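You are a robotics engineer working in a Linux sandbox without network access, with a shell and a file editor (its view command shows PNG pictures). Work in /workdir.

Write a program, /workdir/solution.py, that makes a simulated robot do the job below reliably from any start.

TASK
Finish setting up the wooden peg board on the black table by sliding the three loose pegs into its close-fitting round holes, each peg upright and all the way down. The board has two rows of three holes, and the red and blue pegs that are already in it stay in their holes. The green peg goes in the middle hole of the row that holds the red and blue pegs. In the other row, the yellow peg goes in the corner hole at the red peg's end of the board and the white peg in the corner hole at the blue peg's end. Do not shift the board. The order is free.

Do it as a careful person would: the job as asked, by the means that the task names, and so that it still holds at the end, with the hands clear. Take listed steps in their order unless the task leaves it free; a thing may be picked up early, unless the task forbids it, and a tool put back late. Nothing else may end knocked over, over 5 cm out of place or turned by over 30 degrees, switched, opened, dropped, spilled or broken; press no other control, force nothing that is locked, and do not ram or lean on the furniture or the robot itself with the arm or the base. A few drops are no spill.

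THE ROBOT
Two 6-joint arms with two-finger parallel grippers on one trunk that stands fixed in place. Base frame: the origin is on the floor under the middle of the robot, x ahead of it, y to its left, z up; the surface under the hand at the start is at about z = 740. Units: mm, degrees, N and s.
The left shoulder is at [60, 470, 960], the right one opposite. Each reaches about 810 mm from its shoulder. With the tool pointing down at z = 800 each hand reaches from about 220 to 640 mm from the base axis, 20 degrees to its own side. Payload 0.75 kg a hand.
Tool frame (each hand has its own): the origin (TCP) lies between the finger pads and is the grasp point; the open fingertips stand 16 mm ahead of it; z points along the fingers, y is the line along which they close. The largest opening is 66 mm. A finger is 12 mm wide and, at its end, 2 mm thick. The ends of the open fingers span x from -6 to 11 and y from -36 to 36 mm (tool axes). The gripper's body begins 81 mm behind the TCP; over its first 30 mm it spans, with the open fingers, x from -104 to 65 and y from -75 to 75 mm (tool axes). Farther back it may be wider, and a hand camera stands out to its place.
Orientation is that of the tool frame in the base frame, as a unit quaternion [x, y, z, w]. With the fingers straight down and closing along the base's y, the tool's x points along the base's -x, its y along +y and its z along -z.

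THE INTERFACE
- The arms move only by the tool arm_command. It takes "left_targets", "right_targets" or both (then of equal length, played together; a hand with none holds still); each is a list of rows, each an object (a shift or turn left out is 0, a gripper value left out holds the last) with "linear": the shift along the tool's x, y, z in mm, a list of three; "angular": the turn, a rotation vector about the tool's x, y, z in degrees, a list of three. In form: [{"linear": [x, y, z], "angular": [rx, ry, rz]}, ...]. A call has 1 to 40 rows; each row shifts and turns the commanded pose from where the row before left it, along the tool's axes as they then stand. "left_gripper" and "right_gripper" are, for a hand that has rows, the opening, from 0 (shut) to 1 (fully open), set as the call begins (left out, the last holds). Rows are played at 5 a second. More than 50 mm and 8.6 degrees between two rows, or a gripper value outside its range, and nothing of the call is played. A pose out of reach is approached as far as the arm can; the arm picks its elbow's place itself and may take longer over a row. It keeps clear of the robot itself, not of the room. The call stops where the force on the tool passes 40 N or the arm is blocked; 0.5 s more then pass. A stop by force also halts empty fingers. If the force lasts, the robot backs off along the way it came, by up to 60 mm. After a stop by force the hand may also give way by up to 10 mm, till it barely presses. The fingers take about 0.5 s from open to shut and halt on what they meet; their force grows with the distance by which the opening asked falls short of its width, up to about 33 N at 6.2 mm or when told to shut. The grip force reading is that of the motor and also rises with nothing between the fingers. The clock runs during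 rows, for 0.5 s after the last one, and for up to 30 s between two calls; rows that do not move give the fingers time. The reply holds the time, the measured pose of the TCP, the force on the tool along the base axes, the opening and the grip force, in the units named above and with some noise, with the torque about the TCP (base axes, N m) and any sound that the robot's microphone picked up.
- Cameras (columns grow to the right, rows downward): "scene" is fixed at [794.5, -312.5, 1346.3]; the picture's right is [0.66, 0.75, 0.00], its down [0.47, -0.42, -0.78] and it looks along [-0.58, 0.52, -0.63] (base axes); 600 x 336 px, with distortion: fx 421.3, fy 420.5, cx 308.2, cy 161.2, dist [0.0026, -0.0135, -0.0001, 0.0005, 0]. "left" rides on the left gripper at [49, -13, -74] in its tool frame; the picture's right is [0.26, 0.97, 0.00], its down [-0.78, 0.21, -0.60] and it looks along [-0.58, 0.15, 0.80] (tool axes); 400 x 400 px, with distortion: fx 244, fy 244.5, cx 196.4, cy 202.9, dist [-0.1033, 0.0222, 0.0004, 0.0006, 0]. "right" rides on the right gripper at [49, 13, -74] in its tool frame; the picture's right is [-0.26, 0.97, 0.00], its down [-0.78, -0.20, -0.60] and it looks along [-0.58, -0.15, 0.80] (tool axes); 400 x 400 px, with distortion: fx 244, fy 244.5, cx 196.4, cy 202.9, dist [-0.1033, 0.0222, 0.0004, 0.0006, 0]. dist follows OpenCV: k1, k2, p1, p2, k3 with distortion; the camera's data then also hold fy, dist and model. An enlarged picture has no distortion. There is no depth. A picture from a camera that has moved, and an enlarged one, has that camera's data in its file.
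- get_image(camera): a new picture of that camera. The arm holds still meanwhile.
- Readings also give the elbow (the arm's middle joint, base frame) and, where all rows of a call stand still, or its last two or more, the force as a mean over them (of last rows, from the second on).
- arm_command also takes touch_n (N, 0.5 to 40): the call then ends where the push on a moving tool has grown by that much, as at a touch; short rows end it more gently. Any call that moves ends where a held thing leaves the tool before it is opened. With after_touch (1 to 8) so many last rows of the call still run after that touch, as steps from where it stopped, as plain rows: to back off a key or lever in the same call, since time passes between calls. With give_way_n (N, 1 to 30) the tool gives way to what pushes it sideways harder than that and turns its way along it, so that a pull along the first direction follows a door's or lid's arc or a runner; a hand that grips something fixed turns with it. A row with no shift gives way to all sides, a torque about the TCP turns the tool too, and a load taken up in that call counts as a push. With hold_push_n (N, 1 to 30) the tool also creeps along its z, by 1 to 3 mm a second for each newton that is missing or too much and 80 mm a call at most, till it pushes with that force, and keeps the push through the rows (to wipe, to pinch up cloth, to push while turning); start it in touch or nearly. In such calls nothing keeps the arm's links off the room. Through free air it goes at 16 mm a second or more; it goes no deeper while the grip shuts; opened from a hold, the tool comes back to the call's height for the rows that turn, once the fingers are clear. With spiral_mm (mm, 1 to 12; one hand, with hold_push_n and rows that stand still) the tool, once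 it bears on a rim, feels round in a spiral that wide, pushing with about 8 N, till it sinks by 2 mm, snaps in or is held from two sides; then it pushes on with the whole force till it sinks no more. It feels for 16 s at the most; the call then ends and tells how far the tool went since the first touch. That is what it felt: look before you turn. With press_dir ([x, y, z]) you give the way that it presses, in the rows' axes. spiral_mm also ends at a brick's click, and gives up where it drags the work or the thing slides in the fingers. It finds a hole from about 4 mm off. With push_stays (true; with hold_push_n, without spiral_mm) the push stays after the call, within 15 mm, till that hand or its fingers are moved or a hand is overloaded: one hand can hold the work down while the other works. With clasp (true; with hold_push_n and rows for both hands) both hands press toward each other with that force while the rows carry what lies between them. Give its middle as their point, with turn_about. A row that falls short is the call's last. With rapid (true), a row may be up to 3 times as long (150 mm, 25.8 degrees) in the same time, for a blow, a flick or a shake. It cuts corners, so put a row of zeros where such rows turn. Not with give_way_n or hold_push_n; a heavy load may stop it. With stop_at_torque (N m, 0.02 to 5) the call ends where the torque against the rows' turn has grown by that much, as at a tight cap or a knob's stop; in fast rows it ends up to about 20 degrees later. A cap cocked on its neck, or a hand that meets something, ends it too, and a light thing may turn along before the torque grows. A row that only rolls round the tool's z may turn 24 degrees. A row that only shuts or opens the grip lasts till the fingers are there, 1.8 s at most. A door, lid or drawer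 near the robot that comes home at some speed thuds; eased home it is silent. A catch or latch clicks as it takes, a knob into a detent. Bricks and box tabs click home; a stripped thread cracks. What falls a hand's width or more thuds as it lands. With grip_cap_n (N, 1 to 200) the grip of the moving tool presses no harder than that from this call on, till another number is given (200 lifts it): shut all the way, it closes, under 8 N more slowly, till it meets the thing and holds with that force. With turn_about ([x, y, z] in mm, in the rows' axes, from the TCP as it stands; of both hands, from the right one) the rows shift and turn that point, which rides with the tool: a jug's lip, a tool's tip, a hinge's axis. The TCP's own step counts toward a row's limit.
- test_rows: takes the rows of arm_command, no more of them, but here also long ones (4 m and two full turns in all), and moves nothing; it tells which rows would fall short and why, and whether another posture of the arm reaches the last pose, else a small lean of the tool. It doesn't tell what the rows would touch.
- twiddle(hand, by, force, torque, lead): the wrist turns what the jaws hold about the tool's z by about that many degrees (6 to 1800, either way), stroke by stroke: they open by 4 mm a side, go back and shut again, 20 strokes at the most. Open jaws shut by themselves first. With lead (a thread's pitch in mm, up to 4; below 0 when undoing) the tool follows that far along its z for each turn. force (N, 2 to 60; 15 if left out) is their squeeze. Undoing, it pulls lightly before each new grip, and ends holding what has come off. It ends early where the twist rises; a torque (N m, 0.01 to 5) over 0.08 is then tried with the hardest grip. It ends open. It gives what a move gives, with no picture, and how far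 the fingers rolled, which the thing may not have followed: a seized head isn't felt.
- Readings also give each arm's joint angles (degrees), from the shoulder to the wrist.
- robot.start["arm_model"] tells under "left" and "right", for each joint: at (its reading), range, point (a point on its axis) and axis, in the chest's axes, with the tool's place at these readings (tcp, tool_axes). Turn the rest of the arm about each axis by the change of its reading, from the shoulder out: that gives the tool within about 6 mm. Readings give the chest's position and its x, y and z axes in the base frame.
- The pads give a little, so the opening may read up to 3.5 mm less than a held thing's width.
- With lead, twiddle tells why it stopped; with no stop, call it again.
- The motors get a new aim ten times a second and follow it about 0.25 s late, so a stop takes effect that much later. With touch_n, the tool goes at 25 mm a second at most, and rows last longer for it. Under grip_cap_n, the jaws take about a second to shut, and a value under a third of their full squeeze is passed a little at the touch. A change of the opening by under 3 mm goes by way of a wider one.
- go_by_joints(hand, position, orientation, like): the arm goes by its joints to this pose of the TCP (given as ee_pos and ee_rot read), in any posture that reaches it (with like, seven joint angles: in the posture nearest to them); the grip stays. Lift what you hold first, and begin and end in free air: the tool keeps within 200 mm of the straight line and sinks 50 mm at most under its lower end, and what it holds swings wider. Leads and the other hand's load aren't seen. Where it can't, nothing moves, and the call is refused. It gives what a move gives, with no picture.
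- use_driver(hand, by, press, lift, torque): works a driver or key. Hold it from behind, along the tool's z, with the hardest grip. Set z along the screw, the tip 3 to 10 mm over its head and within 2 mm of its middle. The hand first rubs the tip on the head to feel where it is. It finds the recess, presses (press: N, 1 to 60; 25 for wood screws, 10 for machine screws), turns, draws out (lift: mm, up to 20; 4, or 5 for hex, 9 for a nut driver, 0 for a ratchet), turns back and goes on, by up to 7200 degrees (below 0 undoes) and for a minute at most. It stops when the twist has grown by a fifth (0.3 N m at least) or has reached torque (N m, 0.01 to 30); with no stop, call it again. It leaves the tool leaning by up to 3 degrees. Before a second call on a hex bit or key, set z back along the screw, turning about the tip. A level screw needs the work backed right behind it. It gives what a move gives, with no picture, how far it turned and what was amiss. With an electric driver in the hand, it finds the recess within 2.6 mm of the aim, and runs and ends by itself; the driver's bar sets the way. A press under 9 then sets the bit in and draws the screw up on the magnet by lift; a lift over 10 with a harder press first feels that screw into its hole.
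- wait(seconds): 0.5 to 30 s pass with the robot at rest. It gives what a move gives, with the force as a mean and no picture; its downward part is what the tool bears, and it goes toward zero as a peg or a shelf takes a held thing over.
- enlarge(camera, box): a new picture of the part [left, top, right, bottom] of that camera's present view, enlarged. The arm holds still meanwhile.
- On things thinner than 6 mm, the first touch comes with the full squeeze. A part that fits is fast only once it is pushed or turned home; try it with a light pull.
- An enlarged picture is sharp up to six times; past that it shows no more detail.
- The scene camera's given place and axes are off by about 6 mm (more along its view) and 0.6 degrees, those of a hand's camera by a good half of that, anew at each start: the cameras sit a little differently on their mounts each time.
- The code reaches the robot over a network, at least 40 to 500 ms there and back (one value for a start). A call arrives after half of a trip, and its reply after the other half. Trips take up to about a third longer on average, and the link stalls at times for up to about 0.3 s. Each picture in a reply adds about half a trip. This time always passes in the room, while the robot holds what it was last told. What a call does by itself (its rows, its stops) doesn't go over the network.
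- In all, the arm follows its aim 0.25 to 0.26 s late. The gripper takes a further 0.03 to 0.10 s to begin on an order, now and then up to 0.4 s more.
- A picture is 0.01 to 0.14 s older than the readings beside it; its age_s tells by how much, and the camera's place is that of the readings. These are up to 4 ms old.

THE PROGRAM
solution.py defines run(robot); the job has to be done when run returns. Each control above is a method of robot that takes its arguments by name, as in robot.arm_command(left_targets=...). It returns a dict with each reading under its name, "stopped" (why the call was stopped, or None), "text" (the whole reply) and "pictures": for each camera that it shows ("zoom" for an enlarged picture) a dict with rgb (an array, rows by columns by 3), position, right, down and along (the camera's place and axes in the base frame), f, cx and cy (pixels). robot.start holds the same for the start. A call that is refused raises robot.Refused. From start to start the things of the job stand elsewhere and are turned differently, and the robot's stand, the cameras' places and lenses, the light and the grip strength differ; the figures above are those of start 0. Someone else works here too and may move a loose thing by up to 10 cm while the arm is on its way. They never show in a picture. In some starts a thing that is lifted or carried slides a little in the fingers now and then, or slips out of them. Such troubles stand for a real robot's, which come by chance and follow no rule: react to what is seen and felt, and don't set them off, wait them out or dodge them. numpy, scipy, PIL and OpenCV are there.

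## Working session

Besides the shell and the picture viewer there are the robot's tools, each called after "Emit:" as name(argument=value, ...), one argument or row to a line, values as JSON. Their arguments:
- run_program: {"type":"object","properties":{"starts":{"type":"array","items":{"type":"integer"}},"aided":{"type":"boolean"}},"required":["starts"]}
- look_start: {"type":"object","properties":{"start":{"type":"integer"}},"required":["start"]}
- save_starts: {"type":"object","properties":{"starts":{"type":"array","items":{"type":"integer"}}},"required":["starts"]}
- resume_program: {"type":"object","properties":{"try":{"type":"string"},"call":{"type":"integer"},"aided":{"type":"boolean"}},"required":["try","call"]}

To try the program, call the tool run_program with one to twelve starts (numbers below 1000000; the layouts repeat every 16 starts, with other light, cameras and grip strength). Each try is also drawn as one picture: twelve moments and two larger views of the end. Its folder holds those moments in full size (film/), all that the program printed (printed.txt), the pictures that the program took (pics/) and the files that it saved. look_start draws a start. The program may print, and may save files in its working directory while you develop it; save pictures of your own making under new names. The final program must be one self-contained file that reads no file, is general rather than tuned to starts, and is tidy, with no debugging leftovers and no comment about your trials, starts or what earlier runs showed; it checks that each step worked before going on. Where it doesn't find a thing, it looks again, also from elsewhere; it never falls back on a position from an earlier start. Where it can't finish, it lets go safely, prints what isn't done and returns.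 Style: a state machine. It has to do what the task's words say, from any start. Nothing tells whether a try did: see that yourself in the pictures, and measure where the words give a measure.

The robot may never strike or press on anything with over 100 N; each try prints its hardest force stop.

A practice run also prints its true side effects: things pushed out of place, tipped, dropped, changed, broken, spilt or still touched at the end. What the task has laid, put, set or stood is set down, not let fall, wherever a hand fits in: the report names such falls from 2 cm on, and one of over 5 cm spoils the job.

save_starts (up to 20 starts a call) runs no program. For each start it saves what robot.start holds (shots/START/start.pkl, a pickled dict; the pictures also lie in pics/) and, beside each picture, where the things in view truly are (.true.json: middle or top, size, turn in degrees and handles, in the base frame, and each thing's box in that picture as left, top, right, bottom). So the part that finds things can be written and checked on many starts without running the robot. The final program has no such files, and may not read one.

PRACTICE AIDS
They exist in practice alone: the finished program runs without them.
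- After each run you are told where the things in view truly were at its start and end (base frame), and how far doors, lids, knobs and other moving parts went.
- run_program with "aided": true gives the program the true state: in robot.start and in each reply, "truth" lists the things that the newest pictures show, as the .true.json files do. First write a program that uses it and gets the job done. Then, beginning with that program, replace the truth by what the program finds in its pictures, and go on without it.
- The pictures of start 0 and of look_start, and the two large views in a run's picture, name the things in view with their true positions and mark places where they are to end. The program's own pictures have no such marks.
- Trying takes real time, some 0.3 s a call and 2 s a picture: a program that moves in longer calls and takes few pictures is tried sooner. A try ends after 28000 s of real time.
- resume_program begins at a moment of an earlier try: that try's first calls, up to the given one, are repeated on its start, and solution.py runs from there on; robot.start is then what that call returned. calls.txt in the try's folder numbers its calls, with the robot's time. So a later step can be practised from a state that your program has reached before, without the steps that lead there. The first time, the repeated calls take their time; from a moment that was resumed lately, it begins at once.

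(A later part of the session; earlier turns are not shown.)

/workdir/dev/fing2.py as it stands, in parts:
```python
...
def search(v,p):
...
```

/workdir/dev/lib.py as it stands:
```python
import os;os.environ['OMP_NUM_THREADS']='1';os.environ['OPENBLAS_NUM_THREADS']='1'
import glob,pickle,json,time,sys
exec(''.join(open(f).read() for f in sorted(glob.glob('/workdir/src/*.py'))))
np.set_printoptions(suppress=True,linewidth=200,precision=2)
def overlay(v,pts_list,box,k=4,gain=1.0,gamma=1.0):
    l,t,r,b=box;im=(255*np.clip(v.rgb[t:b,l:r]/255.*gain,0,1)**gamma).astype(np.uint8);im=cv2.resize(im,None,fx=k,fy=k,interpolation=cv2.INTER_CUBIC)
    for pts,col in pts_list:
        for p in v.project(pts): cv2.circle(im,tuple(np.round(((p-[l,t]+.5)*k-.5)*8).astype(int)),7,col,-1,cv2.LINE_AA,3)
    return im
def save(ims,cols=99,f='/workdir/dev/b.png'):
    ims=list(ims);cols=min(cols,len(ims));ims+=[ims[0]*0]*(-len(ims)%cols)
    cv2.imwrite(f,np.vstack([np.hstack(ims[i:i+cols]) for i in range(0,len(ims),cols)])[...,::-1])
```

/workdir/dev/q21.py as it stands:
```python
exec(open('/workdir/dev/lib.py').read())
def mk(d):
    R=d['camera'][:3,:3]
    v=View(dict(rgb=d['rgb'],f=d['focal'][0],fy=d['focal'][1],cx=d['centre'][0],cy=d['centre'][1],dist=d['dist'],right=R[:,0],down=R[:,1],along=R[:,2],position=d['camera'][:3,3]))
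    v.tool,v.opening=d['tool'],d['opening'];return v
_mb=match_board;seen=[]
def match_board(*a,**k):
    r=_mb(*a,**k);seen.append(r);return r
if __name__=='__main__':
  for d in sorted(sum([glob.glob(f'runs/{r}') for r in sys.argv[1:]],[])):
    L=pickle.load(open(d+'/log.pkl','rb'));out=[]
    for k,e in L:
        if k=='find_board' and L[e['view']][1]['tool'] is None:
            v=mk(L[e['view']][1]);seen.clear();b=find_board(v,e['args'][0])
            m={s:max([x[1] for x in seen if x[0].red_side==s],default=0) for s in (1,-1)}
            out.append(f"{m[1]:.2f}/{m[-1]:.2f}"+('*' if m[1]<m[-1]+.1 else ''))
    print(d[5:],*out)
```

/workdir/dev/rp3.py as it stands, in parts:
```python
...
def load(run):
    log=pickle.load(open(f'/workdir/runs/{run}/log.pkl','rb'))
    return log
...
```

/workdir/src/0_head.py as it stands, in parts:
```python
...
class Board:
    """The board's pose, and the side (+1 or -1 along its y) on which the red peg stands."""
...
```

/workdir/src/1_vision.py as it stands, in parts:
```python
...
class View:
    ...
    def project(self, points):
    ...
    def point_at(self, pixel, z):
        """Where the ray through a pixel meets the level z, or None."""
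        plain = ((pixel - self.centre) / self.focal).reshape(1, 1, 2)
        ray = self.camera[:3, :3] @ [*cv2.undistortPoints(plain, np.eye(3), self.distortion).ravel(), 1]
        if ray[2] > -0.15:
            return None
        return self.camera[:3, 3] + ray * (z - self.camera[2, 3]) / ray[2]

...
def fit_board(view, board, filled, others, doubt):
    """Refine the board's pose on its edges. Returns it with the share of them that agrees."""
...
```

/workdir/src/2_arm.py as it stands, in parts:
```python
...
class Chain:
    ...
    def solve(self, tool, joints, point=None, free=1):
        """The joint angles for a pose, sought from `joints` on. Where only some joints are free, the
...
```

Emit:
run_program(
  starts=[73421,518230,904417,260019,33342,777003,641180,150966,482311,999128],
)

```text
start 73421: the program ran to its end; ended at 231 s after 119 calls; force stops 0; side effects: none; picture: runs/027_start73421/film.png
truly, at the start (base frame, mm): wooden peg middle [563.0, -216.0, 770.0], turned -75.0 degrees; back middle hole top [440.0, -50.0, 746.0], turned -90.0 degrees; wooden peg middle [436.0, 80.0, 770.0], turned -90.0 degrees; front left hole top [392.0, -2.0, 746.0], turned -90.0 degrees; wooden peg middle [388.0, -295.0, 770.0], turned -84.0 degrees; front right hole top [392.0, -98.0, 746.0], turned -90.0 degrees; wooden peg middle [440.0, -2.0, 776.0], turned -90.0 degrees; peg board middle [416.0, -50.0, 753.0], turned -90.0 degrees; wooden peg middle [440.0, -98.0, 776.0], turned -90.0 degrees; foam ball middle [676.0, -501.0, 772.0], turned -87.0 degrees; tumbler middle [645.0, 30.0, 786.0], turned -90.0 degrees; second target rod middle [752.0, -496.0, 774.0], turned to 0.0 degrees (shut 0.0, open 8.0); lid middle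 [780.0, 30.0, 900.0], turned -60.0 degrees; foam ball middle [841.0, -387.0, 772.0], turned -83.0 degrees
truly, at the end (base frame, mm): wooden peg middle [440.0, -50.0, 776.0], turned -52.0 degrees; back middle hole top [440.0, -50.0, 746.0], turned -90.0 degrees; wooden peg middle [392.0, -2.0, 776.0], turned -92.0 degrees; front left hole top [392.0, -2.0, 746.0], turned -90.0 degrees; wooden peg middle [392.0, -98.0, 776.0], turned -65.0 degrees; front right hole top [392.0, -98.0, 746.0], turned -90.0 degrees; foam ball middle [676.0, -501.0, 772.0], turned -87.0 degrees; wooden peg middle [440.0, -98.0, 776.0], turned -90.0 degrees
truly, parts that move: second target rod turns from 0 (shut) to 8 (open) degrees: 0 at the start, 0 to 0 on the way, 0 at the end; first target rod turns from 0 (shut) to 8 (open) degrees: -0 at the start, -0 to -0 on the way, -0 at the end
SiAGLcaeIR iAGLcaeIR iiAGLcaeIR iF | calls 119 pics 40 t 231 real 207

start 518230: the program ran to its end; ended at 301 s after 155 calls; force stops 0; side effects: none; picture: runs/027_start518230/film.png
truly, at the start (base frame, mm): wooden peg middle [338.0, -146.0, 770.0], turned -150.0 degrees; back middle hole top [304.0, 45.0, 746.0], turned -90.0 degrees; wooden peg middle [300.0, 175.0, 770.0], turned -90.0 degrees; front left hole top [256.0, 93.0, 746.0], turned -90.0 degrees; wooden peg middle [257.0, -199.0, 770.0], turned 9.0 degrees; front right hole top [256.0, -3.0, 746.0], turned -90.0 degrees; wooden peg middle [304.0, 93.0, 776.0], turned -90.0 degrees; wooden peg middle [304.0, -3.0, 776.0], turned -90.0 degrees; peg board middle [280.0, 45.0, 753.0], turned -90.0 degrees; tumbler middle [545.0, 80.0, 786.0], turned -90.0 degrees; lid middle [680.0, 80.0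, 900.0], turned -60.0 degrees; foam ball middle [576.0, -451.0, 772.0], turned -87.0 degrees; travel mug middle [680.0, 80.0, 816.0], turned -60.0 degrees; second target rod middle [652.0, -446.0, 774.0], turned to 0.0 degrees (shut 0.0, open 8.0); foam ball middle [741.0, -337.0, 772.0], turned -83.0 degrees
truly, at the end (base frame, mm): wooden peg middle [304.0, 46.0, 776.0], turned -144.0 degrees; back middle hole top [304.0, 45.0, 746.0], turned -90.0 degrees; wooden peg middle [256.0, 94.0, 776.0], turned -65.0 degrees; front left hole top [256.0, 93.0, 746.0], turned -90.0 degrees; wooden peg middle [257.0, -199.0, 770.0], turned 9.0 degrees; front right hole top [256.0, -3.0, 746.0], turned -90.0 degrees; foam ball middle [576.0, -451.0, 772.0], turned -87.0 degrees; spare ball middle [634.0, 516.0, 775.0], turned -90.0 degrees; second target rod middle [652.0, -446.0, 774.0], turned to 0.0 degrees (shut 0.0, open 8.0); foam ball middle [608.0, -642.0, 773.0], turned -75.0 degrees; wooden peg middle [304.0, 93.0, 776.0], turned -90.0 degrees; spare ball middle [703.0, 513.0, 775.0], turned -90.0 degrees; fifth target rod middle [667.0, -627.0, 774.0], turned to 0.0 degrees (shut 0.0, open 8.0); ball tray middle [700.0, 480.0, 757.0], turned -88.0 degrees
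truly, parts that move: second target rod turns from 0 (shut) to 8 (open) degrees: 0 at the start, 0 to 0 on the way, 0 at the end; fifth target rod turns from 0 (shut) to 8 (open) degrees: 0 at the start, 0 to 0 on the way, 0 at the end
Not done: the white peg is not in its hole.
SiAGLcaeIR iAAAAAAAAAiAGLcaeIR iF | calls 155 pics 57 t 301 real 270

start 904417: the program ran to its end; ended at 176 s after 90 calls; force stops 0; side effects: none; picture: runs/027_start904417/film.png
truly, at the start (base frame, mm): wooden peg middle [419.0, 27.0, 770.0], turned -164.0 degrees; back middle hole top [354.0, 114.0, 746.0], turned -90.0 degrees; wooden peg middle [350.0, 244.0, 770.0], turned -90.0 degrees; front left hole top [306.0, 162.0, 746.0], turned -90.0 degrees; wooden peg middle [288.0, -39.0, 770.0], turned -47.0 degrees; front right hole top [306.0, 66.0, 746.0], turned -90.0 degrees; wooden peg middle [354.0, 162.0, 776.0], turned -90.0 degrees; wooden peg middle [354.0, 66.0, 776.0], turned -90.0 degrees; peg board middle [330.0, 114.0, 753.0], turned -90.0 degrees; tumbler middle [595.0, 80.0, 786.0], turned -90.0 degrees; lid middle [730.0, 80.0, 900.0], turned -60.0 degrees
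truly, at the end (base frame, mm): wooden peg middle [354.0, 114.0, 776.0], turned -165.0 degrees; back middle hole top [354.0, 114.0, 746.0], turned -90.0 degrees; wooden peg middle [306.0, 162.0, 776.0], turned -108.0 degrees; front left hole top [306.0, 162.0, 746.0], turned -90.0 degrees; wooden peg middle [306.0, 65.0, 776.0], turned -36.0 degrees; front right hole top [306.0, 66.0, 746.0], turned -90.0 degrees; wooden peg middle [354.0, 162.0, 776.0], turned -90.0 degrees; foam ball middle [626.0, -451.0, 772.0], turned -87.0 degrees; peg board middle [330.0, 114.0, 753.0], turned -90.0 degrees; second target rod middle [702.0, -446.0, 774.0], turned to 0.0 degrees (shut 0.0, open 8.0); foam ball middle [658.0, -642.0, 773.0], turned -75.0 degrees; wooden peg middle [354.0, 66.0, 776.0], turned -90.0 degrees
truly, parts that move: second target rod turns from 0 (shut) to 8 (open) degrees: 0 at the start, 0 to 0 on the way, 0 at the end
SiAGLcaeIR iAGLcaeIR iAGLcaeIR iF | calls 90 pics 34 t 176 real 162

start 260019: the program ran to its end; ended at 230 s after 104 calls; force stops 0; side effects: none; picture: runs/027_start260019/film.png
truly, at the start (base frame, mm): wooden peg middle [433.0, -97.0, 770.0], turned -120.0 degrees; back middle hole top [304.0, 70.0, 746.0], turned -90.0 degrees; wooden peg middle [300.0, 200.0, 770.0], turned -90.0 degrees; front left hole top [256.0, 118.0, 746.0], turned -90.0 degrees; wooden peg middle [282.0, -147.0, 770.0], turned 36.0 degrees; front right hole top [256.0, 22.0, 746.0], turned -90.0 degrees; wooden peg middle [304.0, 118.0, 776.0], turned -90.0 degrees; wooden peg middle [304.0, 22.0, 776.0], turned -90.0 degrees; peg board middle [280.0, 70.0, 753.0], turned -90.0 degrees; tumbler middle [545.0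, 30.0, 786.0], turned -90.0 degrees; lid middle [680.0, 30.0, 900.0], turned -60.0 degrees; travel mug middle [680.0, 30.0, 816.0], turned -60.0 degrees; spare ball middle [640.0, 393.0, 775.0], turned -90.0 degrees; spare ball middle [634.0, 466.0, 775.0], turned -90.0 degrees
truly, at the end (base frame, mm): wooden peg middle [304.0, 70.0, 776.0], turned -96.0 degrees; back middle hole top [304.0, 71.0, 746.0], turned -90.0 degrees; wooden peg middle [256.0, 118.0, 776.0], turned -104.0 degrees; front left hole top [256.0, 119.0, 746.0], turned -90.0 degrees; wooden peg middle [256.0, 23.0, 776.0], turned 67.0 degrees; front right hole top [256.0, 23.0, 746.0], turned -90.0 degrees; foam ball middle [576.0, -501.0, 772.0], turned -87.0 degrees; spare ball middle [634.0, 466.0, 775.0], turned -90.0 degrees; spare ball middle [640.0, 393.0, 775.0], turned -90.0 degrees; second target rod middle [652.0, -496.0, 774.0], turned to 0.0 degrees (shut 0.0, open 8.0); wooden peg middle [304.0, 119.0, 776.0], turned -90.0 degrees; spare ball middle [703.0, 463.0, 775.0], turned -90.0 degrees; foam ball middle [608.0, -692.0, 773.0], turned -75.0 degrees; ball tray middle [700.0, 430.0, 757.0], turned -88.0 degrees
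truly, parts that move: second target rod turns from 0 (shut) to 8 (open) degrees: 0 at the start, 0 to 0 on the way, 0 at the end
SiAGLcaeIR iAGLcaeIR iiAGLcaeIR iF | calls 104 pics 38 t 230 real 193

start 33342: the program ran to its end; ended at 241 s after 115 calls; force stops 0; side effects: none; picture: runs/027_start33342/film.png
truly, at the start (base frame, mm): wooden peg middle [511.0, -33.0, 770.0], turned 154.0 degrees; back middle hole top [385.0, 50.0, 746.0], turned -90.0 degrees; wooden peg middle [381.0, 180.0, 770.0], turned -90.0 degrees; front left hole top [337.0, 98.0, 746.0], turned -90.0 degrees; wooden peg middle [328.0, -84.0, 770.0], turned -139.0 degrees; front right hole top [337.0, 2.0, 746.0], turned -90.0 degrees; wooden peg middle [385.0, 98.0, 776.0], turned -90.0 degrees; peg board middle [361.0, 50.0, 753.0], turned -90.0 degrees; wooden peg middle [385.0, 2.0, 776.0], turned -90.0 degrees; tumbler middle [595.0, 130.0, 786.0], turned -90.0 degrees; foam ball middle [614.0, -788.0, 770.0], turned -53.0 degrees; lid middle [730.0, 130.0, 900.0], turned -60.0 degrees; foam ball middle [620.0, -877.0, 783.0], turned -57.0 degrees; foam ball middle [658.0, -592.0, 773.0], turned -75.0 degrees; fourth target rod middle [697.0, -727.0, 772.0], turned to 0.0 degrees (shut 0.0, open 8.0); sixth target rod middle [697.0, -827.0, 783.0], turned to 0.0 degrees (shut 0.0, open 8.0)
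truly, at the end (base frame, mm): wooden peg middle [387.0, 50.0, 776.0], turned -168.0 degrees; back middle hole top [387.0, 50.0, 746.0], turned -90.0 degrees; wooden peg middle [339.0, 98.0, 776.0], turned -97.0 degrees; front left hole top [339.0, 98.0, 746.0], turned -90.0 degrees; wooden peg middle [339.0, 2.0, 776.0], turned -132.0 degrees; front right hole top [339.0, 2.0, 746.0], turned -90.0 degrees; foam ball middle [626.0, -401.0, 772.0], turned -87.0 degrees; wooden peg middle [387.0, 98.0, 776.0], turned -90.0 degrees; foam ball middle [658.0, -592.0, 773.0], turned -75.0 degrees; second target rod middle [702.0, -396.0, 774.0], turned to 0.0 degrees (shut 0.0, open 8.0)
truly, parts that move: fourth target rod turns from 0 (shut) to 8 (open) degrees: 0 at the start, 0 to 0 on the way, 0 at the end; sixth target rod turns from 0 (shut) to 8 (open) degrees: 0 at the start, 0 to 0 on the way, 0 at the end; first target rod turns from 0 (shut) to 8 (open) degrees: -0 at the start, -0 to -0 on the way, -0 at the end; second target rod turns from 0 (shut) to 8 (open) degrees: 0 at the start, 0 to 0 on the way, 0 at the end
SiAGLcaeLcaeIR iAGLcaeIR iiAGLcaeIR iF | calls 115 pics 40 t 241 real 212

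start 777003: the program ran to its end; ended at 272 s after 116 calls; force stops 0; side effects: none; picture: runs/027_start777003/film.png
truly, at the start (base frame, mm): wooden peg middle [543.0, -182.0, 770.0], turned 10.0 degrees; back middle hole top [450.0, 0.0, 746.0], turned -90.0 degrees; wooden peg middle [446.0, 130.0, 770.0], turned -90.0 degrees; front left hole top [402.0, 48.0, 746.0], turned -90.0 degrees; wooden peg middle [421.0, -143.0, 770.0], turned 154.0 degrees; front right hole top [402.0, -48.0, 746.0], turned -90.0 degrees; wooden peg middle [450.0, -48.0, 776.0], turned -90.0 degrees; peg board middle [426.0, 0.0, 753.0], turned -90.0 degrees; wooden peg middle [450.0, 48.0, 776.0], turned -90.0 degrees; tumbler middle [595.0, 80.0, 786.0], turned -90.0 degrees; foam ball middle [626.0, -451.0, 772.0], turned -87.0 degrees
truly, at the end (base frame, mm): wooden peg middle [451.0, 1.0, 776.0], turned 49.0 degrees; back middle hole top [451.0, 1.0, 746.0], turned -90.0 degrees; wooden peg middle [403.0, 48.0, 776.0], turned -98.0 degrees; front left hole top [403.0, 48.0, 746.0], turned -90.0 degrees; wooden peg middle [403.0, -48.0, 776.0], turned 166.0 degrees; front right hole top [403.0, -48.0, 746.0], turned -90.0 degrees; foam ball middle [626.0, -451.0, 772.0], turned -87.0 degrees; second target rod middle [702.0, -446.0, 774.0], turned to 0.0 degrees (shut 0.0, open 8.0); foam ball middle [658.0, -642.0, 773.0], turned -75.0 degrees
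truly, parts that move: second target rod turns from 0 (shut) to 8 (open) degrees: 0 at the start, 0 to 0 on the way, 0 at the end; first target rod turns from 0 (shut) to 8 (open) degrees: -0 at the start, -0 to -0 on the way, -0 at the end
SiAGLcaeIR iAGLcaeIR iiAGLcaeIR iF | calls 116 pics 38 t 272 real 215

start 641180: the program ran to its end; ended at 194 s after 101 calls; force stops 0; side effects: none; picture: runs/027_start641180/film.png
truly, at the start (base frame, mm): wooden peg middle [517.0, -56.0, 770.0], turned 146.0 degrees; back middle hole top [404.0, 42.0, 746.0], turned -90.0 degrees; wooden peg middle [400.0, 172.0, 770.0], turned -90.0 degrees; front left hole top [356.0, 90.0, 746.0], turned -90.0 degrees; wooden peg middle [367.0, -173.0, 770.0], turned 144.0 degrees; front right hole top [356.0, -6.0, 746.0], turned -90.0 degrees; wooden peg middle [404.0, 90.0, 776.0], turned -90.0 degrees; wooden peg middle [404.0, -6.0, 776.0], turned -90.0 degrees; peg board middle [380.0, 42.0, 753.0], turned -90.0 degrees; tumbler middle [645.0, 80.0, 786.0], turned -90.0 degrees
truly, at the end (base frame, mm): wooden peg middle [404.0, 42.0, 776.0], turned -176.0 degrees; back middle hole top [404.0, 42.0, 746.0], turned -90.0 degrees; wooden peg middle [357.0, 90.0, 776.0], turned -99.0 degrees; front left hole top [356.0, 90.0, 746.0], turned -90.0 degrees; wooden peg middle [357.0, -6.0, 776.0], turned 154.0 degrees; front right hole top [356.0, -6.0, 746.0], turned -90.0 degrees; foam ball middle [676.0, -451.0, 772.0], turned -87.0 degrees; wooden peg middle [404.0, 90.0, 776.0], turned -90.0 degrees
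SiAGLcaeIR iAGLcaeIR iiAGLcaeIR iF | calls 101 pics 37 t 194 real 173

start 150966: the program ran to its end; ended at 249 s after 129 calls; force stops 0; side effects: none; picture: runs/027_start150966/film.png
truly, at the start (base frame, mm): wooden peg middle [338.0, -146.0, 770.0], turned -150.0 degrees; back middle hole top [304.0, 45.0, 746.0], turned -90.0 degrees; wooden peg middle [300.0, 175.0, 770.0], turned -90.0 degrees; front left hole top [256.0, 93.0, 746.0], turned -90.0 degrees; wooden peg middle [257.0, -199.0, 770.0], turned 9.0 degrees; front right hole top [256.0, -3.0, 746.0], turned -90.0 degrees; wooden peg middle [304.0, 93.0, 776.0], turned -90.0 degrees; wooden peg middle [304.0, -3.0, 776.0], turned -90.0 degrees; peg board middle [280.0, 45.0, 753.0], turned -90.0 degrees; tumbler middle [545.0, 80.0, 786.0], turned -90.0 degrees; lid middle [680.0, 80.0, 900.0], turned -60.0 degrees; travel mug middle [680.0, 80.0, 816.0], turned -60.0 degrees
truly, at the end (base frame, mm): wooden peg middle [304.0, 43.0, 776.0], turned -140.0 degrees; back middle hole top [304.0, 43.0, 746.0], turned -89.0 degrees; wooden peg middle [256.0, 90.0, 776.0], turned -64.0 degrees; front left hole top [256.0, 90.0, 746.0], turned -89.0 degrees; wooden peg middle [257.0, -6.0, 776.0], turned 8.0 degrees; front right hole top [257.0, -6.0, 746.0], turned -89.0 degrees; foam ball middle [576.0, -451.0, 772.0], turned -87.0 degrees; spare ball middle [640.0, 443.0, 775.0], turned -90.0 degrees; second target rod middle [652.0, -446.0, 774.0], turned to 0.0 degrees (shut 0.0, open 8.0); foam ball middle [608.0, -642.0, 773.0], turned -75.0 degrees; wooden peg middle [304.0, 91.0, 776.0], turned -89.0 degrees; fifth target rod middle [667.0, -627.0, 774.0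], turned to 0.0 degrees (shut 0.0, open 8.0); ball tray middle [700.0, 480.0, 757.0], turned -88.0 degrees
truly, parts that move: second target rod turns from 0 (shut) to 8 (open) degrees: 0 at the start, 0 to 0 on the way, 0 at the end; fifth target rod turns from 0 (shut) to 8 (open) degrees: 0 at the start, 0 to 0 on the way, 0 at the end
SiAGLcaeIR iAAGLcaeIR iiAGLcaeIR iF | calls 129 pics 47 t 249 real 221

start 482311: the program ran to its end; ended at 208 s after 108 calls; force stops 0; side effects: none; picture: runs/027_start482311/film.png
truly, at the start (base frame, mm): wooden peg middle [408.0, -194.0, 770.0], turned -33.0 degrees; back middle hole top [354.0, 40.0, 746.0], turned -90.0 degrees; wooden peg middle [350.0, 170.0, 770.0], turned -90.0 degrees; front left hole top [306.0, 88.0, 746.0], turned -90.0 degrees; wooden peg middle [289.0, -81.0, 770.0], turned 70.0 degrees; front right hole top [306.0, -8.0, 746.0], turned -90.0 degrees; wooden peg middle [354.0, 88.0, 776.0], turned -90.0 degrees; wooden peg middle [354.0, -8.0, 776.0], turned -90.0 degrees; peg board middle [330.0, 40.0, 753.0], turned -90.0 degrees; tumbler middle [595.0, 30.0, 786.0], turned -90.0 degrees; lid middle [730.0, 30.0, 900.0], turned -60.0 degrees; travel mug middle [730.0, 30.0, 816.0], turned -60.0 degrees
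truly, at the end (base frame, mm): wooden peg middle [354.0, 40.0, 776.0], turned -8.0 degrees; back middle hole top [354.0, 40.0, 746.0], turned -90.0 degrees; wooden peg middle [306.0, 87.0, 776.0], turned -96.0 degrees; front left hole top [306.0, 88.0, 746.0], turned -90.0 degrees; wooden peg middle [306.0, -8.0, 776.0], turned 70.0 degrees; front right hole top [306.0, -8.0, 746.0], turned -90.0 degrees; foam ball middle [626.0, -501.0, 772.0], turned -87.0 degrees; wooden peg middle [354.0, 88.0, 776.0], turned -90.0 degrees; second target rod middle [702.0, -496.0, 774.0], turned to 0.0 degrees (shut 0.0, open 8.0)
truly, parts that move: second target rod turns from 0 (shut) to 8 (open) degrees: 0 at the start, 0 to 0 on the way, 0 at the end
SiAGLcaeIR iAGLcaeIR iiAGLcaeIR iF | calls 108 pics 39 t 208 real 187

start 999128: the program ran to its end; ended at 252 s after 120 calls; force stops 0; side effects: none; picture: runs/027_start999128/film.png
truly, at the start (base frame, mm): wooden peg middle [479.0, 35.0, 770.0], turned -105.0 degrees; back middle hole top [354.0, 169.0, 746.0], turned -90.0 degrees; wooden peg middle [350.0, 299.0, 770.0], turned -90.0 degrees; front left hole top [306.0, 217.0, 746.0], turned -90.0 degrees; wooden peg middle [305.0, 48.0, 770.0], turned 89.0 degrees; front right hole top [306.0, 121.0, 746.0], turned -90.0 degrees; wooden peg middle [354.0, 121.0, 776.0], turned -90.0 degrees; wooden peg middle [354.0, 217.0, 776.0], turned -90.0 degrees; peg board middle [330.0, 169.0, 753.0], turned -90.0 degrees; tumbler middle [595.0, 130.0, 786.0], turned -90.0 degrees
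truly, at the end (base frame, mm): wooden peg middle [355.0, 169.0, 776.0], turned -96.0 degrees; back middle hole top [354.0, 169.0, 746.0], turned -90.0 degrees; wooden peg middle [307.0, 217.0, 776.0], turned -102.0 degrees; front left hole top [306.0, 217.0, 746.0], turned -90.0 degrees; wooden peg middle [307.0, 121.0, 776.0], turned 104.0 degrees; front right hole top [306.0, 121.0, 746.0], turned -90.0 degrees; wooden peg middle [354.0, 217.0, 776.0], turned -90.0 degrees; peg board middle [330.0, 169.0, 753.0], turned -90.0 degrees; foam ball middle [626.0, -401.0, 772.0], turned -87.0 degrees; wooden peg middle [354.0, 121.0, 776.0], turned -90.0 degrees; foam ball middle [658.0, -592.0, 773.0], turned -75.0 degrees; spare ball middle [690.0, 493.0, 775.0], turned -90.0 degrees; second target rod middle [702.0, -396.0, 774.0], turned to 0.0 degrees (shut 0.0, open 8.0)
truly, parts that move: second target rod turns from 0 (shut) to 8 (open) degrees: 0 at the start, 0 to 0 on the way, 0 at the end
SiAGLcaeIR iAGLcaeIR iAGLcaeLcaeLcaeIR iF | calls 120 pics 44 t 252 real 220
```

```bash
cd /workdir; awk '/approach white/{f=1} /inspect/{f=0} f' runs/027_start518230/trace.txt | grep -v "~" | cut -c1-170 | head -40;  awk '/approach white/{f=1} /grasp/{f=0} f' runs/027_start150966/trace.txt | grep -v "~" | cut -c1-170
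```

```text
[95] approach white right tcp [261.6  27.9 949.2] w 65.9 grip [ 9.1 -0.  48.4] 10.0
[104]     fit_peg v144 white [ 238.3 -192.1  741.3] d[-12.4   5.2   1.3] ax[ 2.2 -0.5] ag 0.94
[108]     fit_peg v149 white [ 241.5 -192.8  740.5] d[ 2.  -0.5 -0.9] ax[ 2.3 -0.7] ag 0.92
[111]     fit_peg v154 white [ 246.6 -193.6  738.6] d[ 3.9 -0.4 -1.9] ax[ 2.5 -0.5] ag 0.89
[115] choose white right tcp [ 241.8 -193.9  880.2] w 41.9 grip [ 9.1 -0.  48.4] 10.0
[115]     loose {'white': ([248.0, -194.0, 769.0], 'up'), 'yellow': ([291.0, 180.0, 770.0], 'up')} ['green']
[115] approach white right tcp [ 241.8 -193.9  880.2] w 41.9 grip [ 9.1 -0.  48.4] 10.0
[119]     fit_peg v162 white [ 237.3 -191.2  740.2] d[-10.6   2.6   1.7] ax[ 1.2 -0.1] ag 0.65
[119]     fit_peg v162 white [ 233.8 -190.5  744.8] d[-5.2  0.5  4.8] ax[ 2.5 -0.8] ag 0.88
[123]     fit_peg v168 white [ 239.4 -190.8  740.1] d[ 4.4  0.2 -4.7] ax[ 2.3 -1. ] ag 0.91
[126]     fit_peg v173 white [ 245.  -192.9  738.1] d[ 4.4 -1.7 -2. ] ax[ 3.  -0.7] ag 0.88
[130] choose white right tcp [ 242.5 -190.8  878.8] w 41.9 grip [ 9.1 -0.  48.4] 10.0
[130]     loose {'white': ([247.0, -193.0, 768.0], 'up'), 'yellow': ([291.0, 180.0, 770.0], 'up')} ['green']
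[130] approach white right tcp [ 242.5 -190.8  878.8] w 41.9 grip [ 9.1 -0.  48.4] 10.0
[134]     fit_peg v181 white [ 234.2 -190.6  743.9] d[-12.4   2.6   5.9] ax[ 2.7 -1. ] ag 0.90
[137]     fit_peg v186 white [ 239.7 -192.2  740. ] d[ 4.1 -1.  -3.9] ax[ 2.3 -0.8] ag 0.90
[141]     fit_peg v191 white [ 245.4 -193.1  738.1] d[ 4.5 -0.5 -1.9] ax[ 2.8 -0.7] ag 0.90
[145] choose white right tcp [ 241.  -192.3  880.6] w 41.9 grip [ 9.1 -0.  48.4] 10.0
[145]     loose {'white': ([247.0, -193.0, 768.0], 'up'), 'yellow': ([291.0, 180.0, 770.0], 'up')} ['green']
[145] approach white right tcp [ 241.  -192.3  880.6] w 41.9 grip [ 9.1 -0.  48.4] 10.0
[148]     fit_peg v199 white [ 233.9 -190.7  743.9] d[-12.9   2.7   5.9] ax[ 2.6 -0.9] ag 0.91
[152]     fit_peg v204 white [ 239.5 -192.   740.7] d[ 4.2 -0.8 -3.2] ax[ 2.1 -0.7] ag 0.90
[155]     fit_peg v209 white [ 245.1 -193.2  738.3] d[ 4.5 -0.9 -2.4] ax[ 2.6 -0.8] ag 0.88
[159] choose white right tcp [ 240.5 -194.   880.3] w 41.9 grip [ 9.1 -0.  48.4] 10.0
[159]     loose {'white': ([246.0, -194.0, 768.0], 'up'), 'yellow': ([291.0, 180.0, 770.0], 'up')} ['green']
[159] approach white right tcp [ 240.5 -194.   880.3] w 41.9 grip [ 9.1 -0.  48.4] 10.0
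[163]     fit_peg v217 white [ 233.7 -190.6  744.2] d[-12.7   3.    5.9] ax[ 2.4 -1. ] ag 0.91
[166]     fit_peg v222 white [ 239.2 -191.8  740.2] d[ 4.2 -0.7 -3.9] ax[ 2.2 -0.8] ag 0.90
[170]     fit_peg v227 white [ 245.  -193.2  738. ] d[ 4.7 -1.  -2.2] ax[ 2.9 -0.7] ag 0.91
[174] choose white right tcp [ 242.5 -191.1  879.1] w 41.9 grip [ 9.1 -0.  48.4] 10.0
[174]     loose {'white': ([247.0, -194.0, 768.0], 'up'), 'yellow': ([291.0, 180.0, 770.0], 'up')} ['green']
[174] approach white right tcp [ 242.5 -191.1  879.1] w 41.9 grip [ 9.1 -0.  48.4] 10.0
[178]     fit_peg v235 white [ 234.5 -190.5  742.6] d[-12.    3.1   4.7] ax[ 3.1 -0.9] ag 0.94
[181]     fit_peg v240 white [ 239.2 -192.2  740.3] d[ 3.1 -1.2 -2.3] ax[ 2.2 -0.8] ag 0.89
[184]     fit_peg v245 white [ 245.2 -193.1  738.4] d[ 4.9 -0.5 -1.8] ax[ 2.7 -0.7] ag 0.88
[189] choose white right tcp [ 240.9 -194.5  880.6] w 41.9 grip [ 9.1 -0.  48.4] 10.0
[189]     loose {'white': ([247.0, -193.0, 768.0], 'up'), 'yellow': ([291.0, 180.0, 770.0], 'up')} ['green']
[189] approach white right tcp [ 240.9 -194.5  880.6] w 41.9 grip [ 9.1 -0.  48.4] 10.0
[192]     fit_peg v253 white [ 239.  -191.1  740.1] d[-7.6  2.3  1.7] ax[-0.5 -0.2] ag 0.64
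[192]     fit_peg v253 white [ 234.2 -190.4  743. ] d[-4.7  0.7  3. ] ax[ 2.9 -1. ] ag 0.93
[82] approach white right tcp [262.6  24.4 947.3] w 66.1 grip [ 9.1 -0.  48.4] 10.0
[91]     fit_peg v138 white [ 237.1 -191.1  741.1] d[-10.6   4.8   1.1] ax[ 2.5 -0.8] ag 0.96
[94]     fit_peg v143 white [ 241.7 -192.5  739.2] d[ 3.2 -1.  -1.8] ax[ 2.2 -0.6] ag 0.96
[98]     fit_peg v148 white [ 246.6 -193.4  737.9] d[ 3.8 -0.6 -1.3] ax[ 2.1 -0.5] ag 0.92
[102] choose white right tcp [ 241.7 -193.3  880.4] w 41.8 grip [ 9.1 -0.  48.4] 10.0
[102]     loose {'white': ([248.0, -194.0, 768.0], 'up'), 'yellow': ([292.0, 184.0, 770.0], 'up')} ['green']
[102] approach white right tcp [ 241.7 -193.3  880.4] w 41.8 grip [ 9.1 -0.  48.4] 10.0
[105]     fit_peg v156 white [ 237.3 -191.1  742. ] d[-10.5   2.5   4.1] ax[ 2.1 -0.8] ag 0.94
[109]     fit_peg v161 white [ 241.7 -192.3  739.5] d[ 3.4 -0.8 -2.5] ax[ 2.2 -0.6] ag 0.97
[112]     fit_peg v166 white [ 246.3 -193.6  738.1] d[ 3.5 -1.  -1.3] ax[ 2.  -0.5] ag 0.93
```

```bash
cd /workdir; for r in 150966 33342; do echo == $r; awk '/\] enter /{f=1} /\] (choose|lift)/{f=0} f' runs/027_start$r/trace.txt | grep -v "fit_peg\|find_board" | sed -E 's/ b -?[0-9].* tr [0-9.]+//; s/ +/ /g; s/ grip.*//' | cut -c1-110; done
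```

```text
== 150966
[66] enter green right tcp [299.8 54.2 822.1] w 18.0
[66] foot-mouth [0.8 0.9 5.3] tilt [-0. 0.4]
[69] ~ slide want [ -3.9 0. -12.3] err [1. 0.3 3.2] F3
[71] ~ slide want [-1.1 0. -3.2] err [-0.2 -0.3 1.6] F6
[71] fit_board v103 [274.3 51.9 765.8] n[-0.1 -0.1] yaw 0.3 ag 1.00
[71] insert green right tcp [298.3 51.4 811.5] w 18.0
[71] foot-mouth [ 0.4 -0.9 -5.6] tilt [-0.8 -1. ]
[74] ~ slide want [ 3.2 0.6 -14.4] err [-1.4 -0.8 -1. ] F13
[74] fit_board v110 [274.7 51.9 766. ] n[-0.2 -0. ] yaw 0.1 ag 1.00
[74] release green right tcp [299.3 52.9 796. ] w 18.0
[74] foot-mouth [ 0.8 -0.4 -20.7] tilt [-0.4 0.2]
[78] ~ travel want [ 0. 0. 83.6] err [-1.3 -0.2 -7.1] [ 0.8 -0.1 -0.7] F13
[78] inspect green right tcp [299.5 52.9 872.9] w 31.2
[82] ~ travel want [-42.5 20.9 72.6] err [ 0. 0.7 -2. ] [ 0.1 -0.1 -0.3] F8
[82] fit_board v121 [270.9 51.7 765.6] n[0.1 0.2] yaw 1.0 ag 1.00
[172] enter white right tcp [247.5 3.4 824.7] w 18.2
[172] foot-mouth [0.4 1.7 6.9] tilt [ 0.7 -0.7]
[174] ~ slide want [ -5. -0.3 -13.9] err [1.8 0.3 3.1] F5
[176] ~ slide want [-1.2 -0.1 -3.1] err [-0.6 -0.4 0.2] F8
[176] fit_board v251 [271.2 49.4 765.7] n[-0.1 0.1] yaw 0.6 ag 0.97
[176] insert white right tcp [246.6 -0.1 811.3] w 18.3
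[176] foot-mouth [-0.6 -0.7 -6.4] tilt [ 0.8 -0.9]
[178] ~ slide want [ 1.9 -0.3 -13.6] err [-1.1 -0.5 -0.1] F11
[178] fit_board v258 [271.4 48.7 766.2] n[-0. -0.1] yaw 0.7 ag 0.94
[178] release white right tcp [247.5 0.6 797.4] w 18.3
[178] foot-mouth [ -0.1 0.2 -20.4] tilt [ 1.2 -0. ]
[183] ~ travel want [ 0. 0. 82.7] err [-3.3 -0.4 -8.5] [ 1.2 -0.3 -0.1] F6
[183] inspect white right tcp [246.9 -1.8 871.5] w 31.4
[189] ~ travel want [25.9 -4.2 77.2] err [-1.4 -1.5 -0. ] [ 0.1 -0.1 -0.1] F5
[189] fit_board v269 [276.9 58.4 768.7] n[-1.5 -2.1] yaw 1.8 ag 1.00
[228] enter yellow left tcp [259.4 89. 824.7] w 18.0
[228] foot-mouth [ 0.9 -3.2 7.7] tilt [0.1 0.3]
[231] ~ slide want [ -6.4 0.6 -14.7] err [1.9 0.1 1.4] F4
[231] fit_board v346 [279.9 42.7 766.3] n[-0.1 -0. ] yaw -2.8 ag 0.96
[231] insert yellow left tcp [258.3 92.1 811.1] w 18.0
[231] foot-mouth [ 1.2 0.2 -5.8] tilt [-1.5 0.3]
[233] ~ slide want [ 1.2 -0.1 -14.2] err [0.8 0.6 0.5] F1
[233] fit_board v353 [280. 42. 766.1] n[-0. -0.] yaw -2.8 ag 0.94
[233] release yellow left tcp [259.5 90.5 797.2] w 18.0
[233] foot-mouth [ 1. 0.4 -19.5] tilt [ 0.1 -0.9]
[238] ~ travel want [ 0. 0. 82.7] err [-0.6 -1.1 -2.4] [-0. -0.2 -0.4] F4
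[238] inspect yellow left tcp [258.3 90.6 877.6] w 31.6
[244] ~ travel want [22.8 -3.4 71.3] err [-0.8 -2. 0.1] [ 0.1 -0. 0.4] F5
[244] fit_board v364 [276.1 52. 762.1] n[ 1.1 -2. ] yaw -1.6 ag 1.00
== 33342
[66] enter green right tcp [381.8 60.2 823.5] w 18.3
[66] foot-mouth [1.1 1.8 9. ] tilt [-0.7 0.2]
[70] ~ slide want [ -4.9 0. -16. ] err [ 2.7 -0.6 6.8] F3
[72] ~ slide want [-2.2 0. -6.8] err [ 0.8 -0.7 1. ] F8
[72] fit_board v85 [356.9 55.3 766. ] n[ 0. -0.1] yaw 7.4 ag 1.00
[94] enter green right tcp [382.1 58.5 816.9] w 18.8
[94] foot-mouth [1.1 2.1 8.2] tilt [0.4 0.4]
[98] ~ slide want [ -4.7 0.1 -15.2] err [-0.2 0.4 0.2] F3
[98] fit_board v118 [357.1 55. 766. ] n[ 0. -0.2] yaw 7.2 ag 1.00
[98] insert green right tcp [379.7 55.5 801.8] w 18.8
[98] foot-mouth [-1.3 1.2 -7.1] tilt [ 0.8 -3.1]
[101] ~ slide want [ 2.6 -0.3 -12.9] err [1. 0.3 0.2] F2
[101] fit_board v125 [357.8 55.1 766.3] n[ 0.1 -0.1] yaw 7.4 ag 1.00
[101] release green right tcp [381.4 58. 788.8] w 18.8
[101] foot-mouth [ 0. 2.1 -19.4] tilt [0.9 0.6]
[107] ~ travel want [ 0. 0. 91.2] err [-1.1 0.1 -0.3] [ 0.3 0.1 -0.4] F4
[107] inspect green right tcp [381.9 56.2 879.7] w 31.5
[111] ~ travel want [-59.5 18.4 65.8] err [-1.1 0.5 -0. ] [-0.1 -0.1 -0.5] F5
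[111] fit_board v136 [369. 65.1 772. ] n[-1.6 -2. ] yaw 3.7 ag 0.99
[149] enter white right tcp [339.9 13. 824.7] w 18.2
[149] foot-mouth [0.9 1.9 6.5] tilt [-0.6 0.4]
[152] ~ slide want [ -4.6 -0.2 -13.5] err [1. 0.7 0.7] F5
[152] fit_board v199 [358.1 60.7 765.6] n[-0.5 -0.4] yaw 6.4 ag 0.96
[152] insert white right tcp [338.3 11. 812.9] w 18.2
[152] foot-mouth [-0.5 0.8 -5.2] tilt [-0.7 -0.8]
[156] ~ slide want [ 1.5 -0.5 -14.8] err [ 0.6 -0.4 1.2] F11
[156] fit_board v206 [357.8 60.6 765.6] n[-0.2 -0.2] yaw 6.9 ag 0.97
[156] release white right tcp [339.9 12.3 799.9] w 18.2
[156] foot-mouth [ -0.2 0.2 -18. ] tilt [0.6 1.7]
[161] ~ travel want [ 0. 0. 79.8] err [ 0.3 0.6 -4.1] [ 0.2 -0.1 -0.2] F12
[161] inspect white right tcp [339.7 13.2 875.9] w 31.2
[165] ~ travel want [ 4.2 7.5 69.8] err [ 0.3 2.2 -3.6] [ 0.2 -0. -0.5] F13
[165] fit_board v217 [363.7 57.5 766.9] n[0. 0.8] yaw 4.6 ag 0.98
[218] enter yellow left tcp [339.2 95.2 823.3] w 18.1
[218] foot-mouth [ 1.5 -2.6 8. ] tilt [-0.1 -0.6]
[222] ~ slide want [ -5.9 0.1 -15. ] err [ 0.1 -0.2 0.9] F2
[222] fit_board v298 [366.1 51.8 765.1] n[-0.7 0.1] yaw 3.8 ag 0.96
[222] insert yellow left tcp [336.4 98.6 810.5] w 18.1
[222] foot-mouth [ 0.1 -0.1 -5.4] tilt [-1. 0.3]
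[225] ~ slide want [ 2.8 0.5 -14.6] err [-0.7 0.2 0.4] F4
[225] fit_board v305 [366.2 52.2 765.6] n[-0.4 0. ] yaw 3.7 ag 0.95
[225] release yellow left tcp [338. 97.4 796.9] w 18.1
[225] foot-mouth [ 1. -1.2 -18.9] tilt [-0.3 -0.7]
[230] ~ travel want [ 0. 0. 82.9] err [-1.4 -0.3 -2.3] [-0.1 -0.3 -0.6] F8
[230] inspect yellow left tcp [337.1 98.2 877.7] w 31.0
[235] ~ travel want [23.7 -4.5 71.1] err [ 0.7 -0.3 -0.7] [-0.1 -0.1 0.1] F2
[235] fit_board v316 [359.3 51.2 768.2] n[0.8 0.4] yaw 2.7 ag 0.99
```

```bash
cd /workdir; cat > dev/q23.py <<'EOF'
import glob,re,numpy as np,sys
np.set_printoptions(suppress=True,precision=2,linewidth=200)
def vec(s): return np.array([float(x) for x in s.split()])
rows=[]
for d in sorted(sum([glob.glob(f'runs/{r}_start*') for r in sys.argv[1:]],[])):
    L=open(d+'/trace.txt').read().splitlines();b=None;ev=[]
    for i,l in enumerate(L):
        mm=re.search(r'fit_board v\d+ \[([^\]]*)\]',l)
        if mm: b=vec(mm.group(1))
        m=re.match(r'\[\d+\] (enter|insert|release|lift) (\w+) (\w+) tcp \[([^\]]*)\]',l)
        if m:
            st,col,side,tcp=m.groups();tcp=vec(tcp);fm=tl=None
            if 'foot-mouth' in L[i+1]: fm,tl=[vec(x) for x in re.findall(r'\[([^\]]*)\]',L[i+1])[1:]]
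            ev.append((st,col,side,tcp,b,fm,tl))
    for a,e,r in zip(ev,ev[1:],ev[2:]):
        if (a[0],e[0],r[0])==('enter','insert','release'):
            u=a[3][:2]-[60,470 if a[2]=='left' else -470];R=np.linalg.norm(u);u/=R;B=np.array([u,[-u[1],u[0]]])
            rows.append(np.r_[-e[5][2],R,B@(e[4]-a[4])[:2],B@(r[4]-e[4])[:2],B@(e[6]-a[6]),B@(r[6]-e[6])])
a=np.array(rows);print(len(a),'depth R | enter dr dt | insert dr dt | tilt enter | tilt insert');print(a.mean(0));print(a.std(0))
for lo,hi in ((0,5.3),(5.3,6.5),(6.5,8),(8,20)):
    k=(a[:,0]>=lo)&(a[:,0]<hi);print(k.sum(),a[k].mean(0))
EOF
python3 dev/q23.py 015 016 021 025 027
```

```text
119 depth R | enter dr dt | insert dr dt | tilt enter | tilt insert
[  6.47 516.08  -0.03   0.03  -0.06   0.03  -1.84  -0.08   2.16   0.06]
[ 1.27 65.36  0.3   0.31  0.49  0.42  1.58  0.79  1.59  0.68]
18 [  4.81 498.95   0.1   -0.04  -0.19  -0.04  -2.62   0.08   2.39  -0.3 ]
45 [  5.82 501.    -0.11   0.07  -0.07   0.06  -1.94  -0.18   1.96   0.09]
43 [  7.1  522.99   0.01  -0.    -0.01   0.05  -1.87  -0.01   2.51   0.09]
13 [  8.99 569.12  -0.04   0.08   0.01  -0.01  -0.35  -0.2    1.35   0.28]
```

```bash
cd /workdir; cat > dev/q24.py <<'EOF'
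import cv2,glob,sys,pickle,numpy as np
np.set_printoptions(suppress=True,precision=2)
__name__='x';exec(open('/workdir/dev/q21.py').read())
for d in sys.argv[1:]:
    L=pickle.load(open('runs/'+d+'/log.pkl','rb'))
    e=[e for k,e in L if k=='find_board' and L[e['view']][1]['tool'] is None and e['res']][0];d0=L[e['view']][1];v0=mk(d0)
    b0=fit_board(v0,Board(*e['res'][1:]),['red','blue'],(),(3,1))[0];out=[]
    for f in sorted(glob.glob('runs/'+d+'/film/*.png')):
        im=cv2.imread(f)[...,::-1]
        if im.shape!=d0['rgb'].shape: im=cv2.resize(im,d0['rgb'].shape[1::-1],interpolation=cv2.INTER_AREA)
        v=mk({**d0,'rgb':np.ascontiguousarray(im)});b,ag=fit_board(v,b0,['red','blue','green','white','yellow'],(),(3,.3))
        p=v.point_at(v.project(b.frame[:3,3]),b0.frame[2,3])-b0.frame[:3,3]
        out.append(f"{f.split('_')[-1][:-4]}:{p[0]:.1f},{p[1]:.1f}"+('?' if ag<.8 else ''))
    print(d,*out)
    print('   ',*[l.split()[0]+l.split()[1][:3] for l in open('runs/'+d+'/trace.txt') if l.split()[1] in ('align','enter','insert','release','inspect') and l.split(']')[1][1]!=' '])
EOF
python3 dev/q24.py 027_start150966 027_start33342 027_start777003 021_start101 021_start106
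```

```text
027_start150966 0s:4.8,-5.5? 18s:4.9,-5.5? 32s:4.7,-5.5? 52s:5.0,-5.4? 69s:4.7,-5.1? 83s:5.3,-5.7? 109s:4.0,-5.4? 133s:3.7,-5.0? 160s:3.7,-5.1? 190s:3.9,-6.5? 216s:2.8,-3.3? 249s:3.8,-5.5?
    [10]ins [49]ali [66]ent [71]ins [74]rel [78]ins [131]ali [172]ent [176]ins [178]rel [183]ins [189]ins [226]ali [228]ent [231]ins [233]rel [238]ins
027_start33342 0s:-7.7,3.7? 18s:-7.3,3.8? 32s:-2.2,-6.3? 51s:-8.6,4.9? 70s:-6.8,2.9? 89s:-6.9,3.7? 112s:-6.4,3.6? 136s:-6.1,3.6? 161s:-5.8,3.4? 180s:-5.8,3.4? 216s:-6.0,3.4? 241s:-5.8,3.7?
    [9]ins [45]ali [66]ent [75]ali [94]ent [98]ins [101]rel [107]ins [143]ali [149]ent [152]ins [156]rel [161]ins [165]ins [207]ali [218]ent [222]ins [225]rel [230]ins
027_start777003 0s:-1.0,-8.1? 21s:-1.1,-8.1? 38s:-1.1,-8.1? 59s:-1.0,-7.8? 77s:-1.1,-7.9? 90s:-0.9,-8.1? 113s:-1.1,-8.1? 142s:-1.1,-8.0? 173s:-0.3,-7.4? 196s:-0.8,-6.5? 233s:-0.6,-6.8? 272s:-0.2,-7.8?
    [11]ins [59]ali [68]ent [74]ins [77]rel [84]ins [126]ali [139]ent [144]ins [147]rel [154]ins [158]ins [201]ali [246]ent [251]ins [255]rel [261]ins
021_start101 0s:-11.2,-7.5? 18s:-11.2,-7.8? 37s:-11.3,-7.8? 55s:-8.9,-7.6? 75s:-11.0,-7.4? 94s:-10.3,-7.1? 125s:-8.6,-7.1? 148s:-11.0,-7.4? 188s:-11.3,-7.6? 222s:-11.8,-7.5? 252s:-3.9,-4.3? 298s:-11.4,-7.0?
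    [10]ins [47]ali [58]ent [61]ins [64]rel [70]ins [102]ali [142]ent [151]ali [160]ent [167]ali [179]ent [191]ali [208]ent [211]ins [214]rel [220]ins [224]ins [268]ali [277]ent [280]ins [283]rel [288]ins
021_start106 0s:-2.4,-1.8? 19s:-2.8,-1.3? 39s:-3.4,-1.6? 59s:-2.8,-1.4? 79s:-2.6,-1.2? 103s:-2.7,-1.5? 125s:-2.7,-1.6? 160s:-3.9,-2.4? 193s:-4.1,-2.3? 221s:-3.9,-2.5? 263s:-3.5,-2.4? 296s:-3.9,-2.7?
    [10]ins [50]ali [78]ent [90]ali [96]ent [107]ali [128]ent [133]ins [136]rel [143]ins [180]ali [190]ent [193]ins [196]rel [202]ins [207]ins [254]ali [272]ent [276]ins [279]rel [284]ins
```

```bash
cd /workdir; cat > dev/q24.py <<'EOF'
import cv2,glob,sys,numpy as np
for d in sys.argv[1:]:
    fs=sorted(glob.glob('runs/'+d+'/film/*.png'));ims=[cv2.imread(f) for f in fs]
    def wood(im):
        h,s,v=cv2.split(cv2.cvtColor(im,cv2.COLOR_BGR2HSV));return ((h>10)&(h<21)&(s>50)&(s<170)&(v>140)).astype(np.uint8)
    n,lab,st,ce=cv2.connectedComponentsWithStats(wood(ims[0]))
    k=min([i for i in range(1,n) if 400<st[i,4]<9000],key=lambda i:-st[i,4]);m0=(lab==k).astype(np.uint8)
    g=lambda im:cv2.GaussianBlur(im[...,2].astype(np.float32),(0,0),1)
    g0=g(ims[0]);gx,gy=cv2.Sobel(g0,-1,1,0)/8,cv2.Sobel(g0,-1,0,1)/8;M=cv2.dilate(m0,np.ones((5,5)))>0;out=[]
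    for f,im in zip(fs,ims):
        t=np.zeros(2)
        for _ in range(15):
            r=(cv2.warpAffine(g(im),np.float32([[1,0,-t[0]],[0,1,-t[1]]]),g0.shape[::-1])-g0)[M];w=1/(1+(r/8)**2)**2
            J=np.c_[gx[M],gy[M]];t-=np.linalg.solve(J.T@(J*w[:,None]),J.T@(w*r))
        s=170/max(st[k,2],st[k,3]);out.append(f"{f.split('_')[-1][:-4]}:{t[0]*s:.1f},{t[1]*s:.1f}")
    print(d,*out)
EOF
python3 dev/q24.py 027_start150966 027_start33342 027_start777003 021_start101 021_start106 025_start230 021_start110
```

```text
027_start150966 0s:0.0,0.0 18s:0.3,-0.3 32s:0.2,-0.2 52s:0.1,-0.3 69s:0.1,-0.3 83s:0.1,-0.1 109s:0.2,-0.4 133s:0.4,-0.6 160s:0.4,-0.6 190s:1.3,-1.0 216s:0.3,-0.3 249s:1.4,-1.0
027_start33342 0s:0.0,0.0 18s:-0.2,-0.0 32s:-0.3,0.0 51s:-0.3,0.0 70s:-0.3,0.0 89s:-0.3,0.0 112s:-0.1,0.0 136s:-0.4,0.0 161s:-0.3,0.0 180s:-0.0,0.0 216s:0.1,0.0 241s:-0.0,0.0
027_start777003 0s:0.0,0.0 21s:0.1,0.2 38s:0.2,0.3 59s:0.3,0.2 77s:0.4,0.2 90s:0.0,0.0 113s:0.2,0.3 142s:0.2,0.3 173s:-0.4,1.2 196s:-0.7,0.1 233s:-0.4,1.2 272s:-0.7,0.8
021_start101 0s:0.0,0.0 18s:-0.3,-0.7 37s:-0.2,-0.6 55s:-0.2,-0.3 75s:-0.2,-0.4 94s:0.0,-0.6 125s:-0.4,-0.7 148s:-0.3,-0.7 188s:-0.3,-0.7 222s:0.0,-0.5 252s:0.2,-0.8 298s:0.2,-0.3
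021_start106 0s:0.0,0.0 19s:-0.2,-0.2 39s:-0.0,-0.2 59s:-0.1,-0.1 79s:-0.1,-0.1 103s:-0.2,-0.2 125s:-0.1,-0.2 160s:0.1,-1.0 193s:0.1,-1.1 221s:0.1,-1.2 263s:0.1,-1.1 296s:0.0,-1.0
025_start230 0s:0.0,0.0 19s:0.2,-0.3 32s:0.1,-0.2 58s:0.2,-0.2 76s:0.3,-0.3 96s:0.2,-0.2 115s:0.1,-0.2 141s:0.2,-0.3 167s:0.2,-0.3 203s:0.6,-0.9 228s:-0.0,-0.3 266s:0.5,-1.0
021_start110 0s:0.0,0.0 19s:-0.1,-0.1 33s:-0.1,0.1 60s:-0.2,0.1 81s:-0.2,0.1 99s:-0.2,0.0 120s:0.0,0.1 136s:0.2,0.3 164s:0.0,0.1 194s:0.0,0.5 233s:0.1,0.6 259s:-0.0,0.5
```

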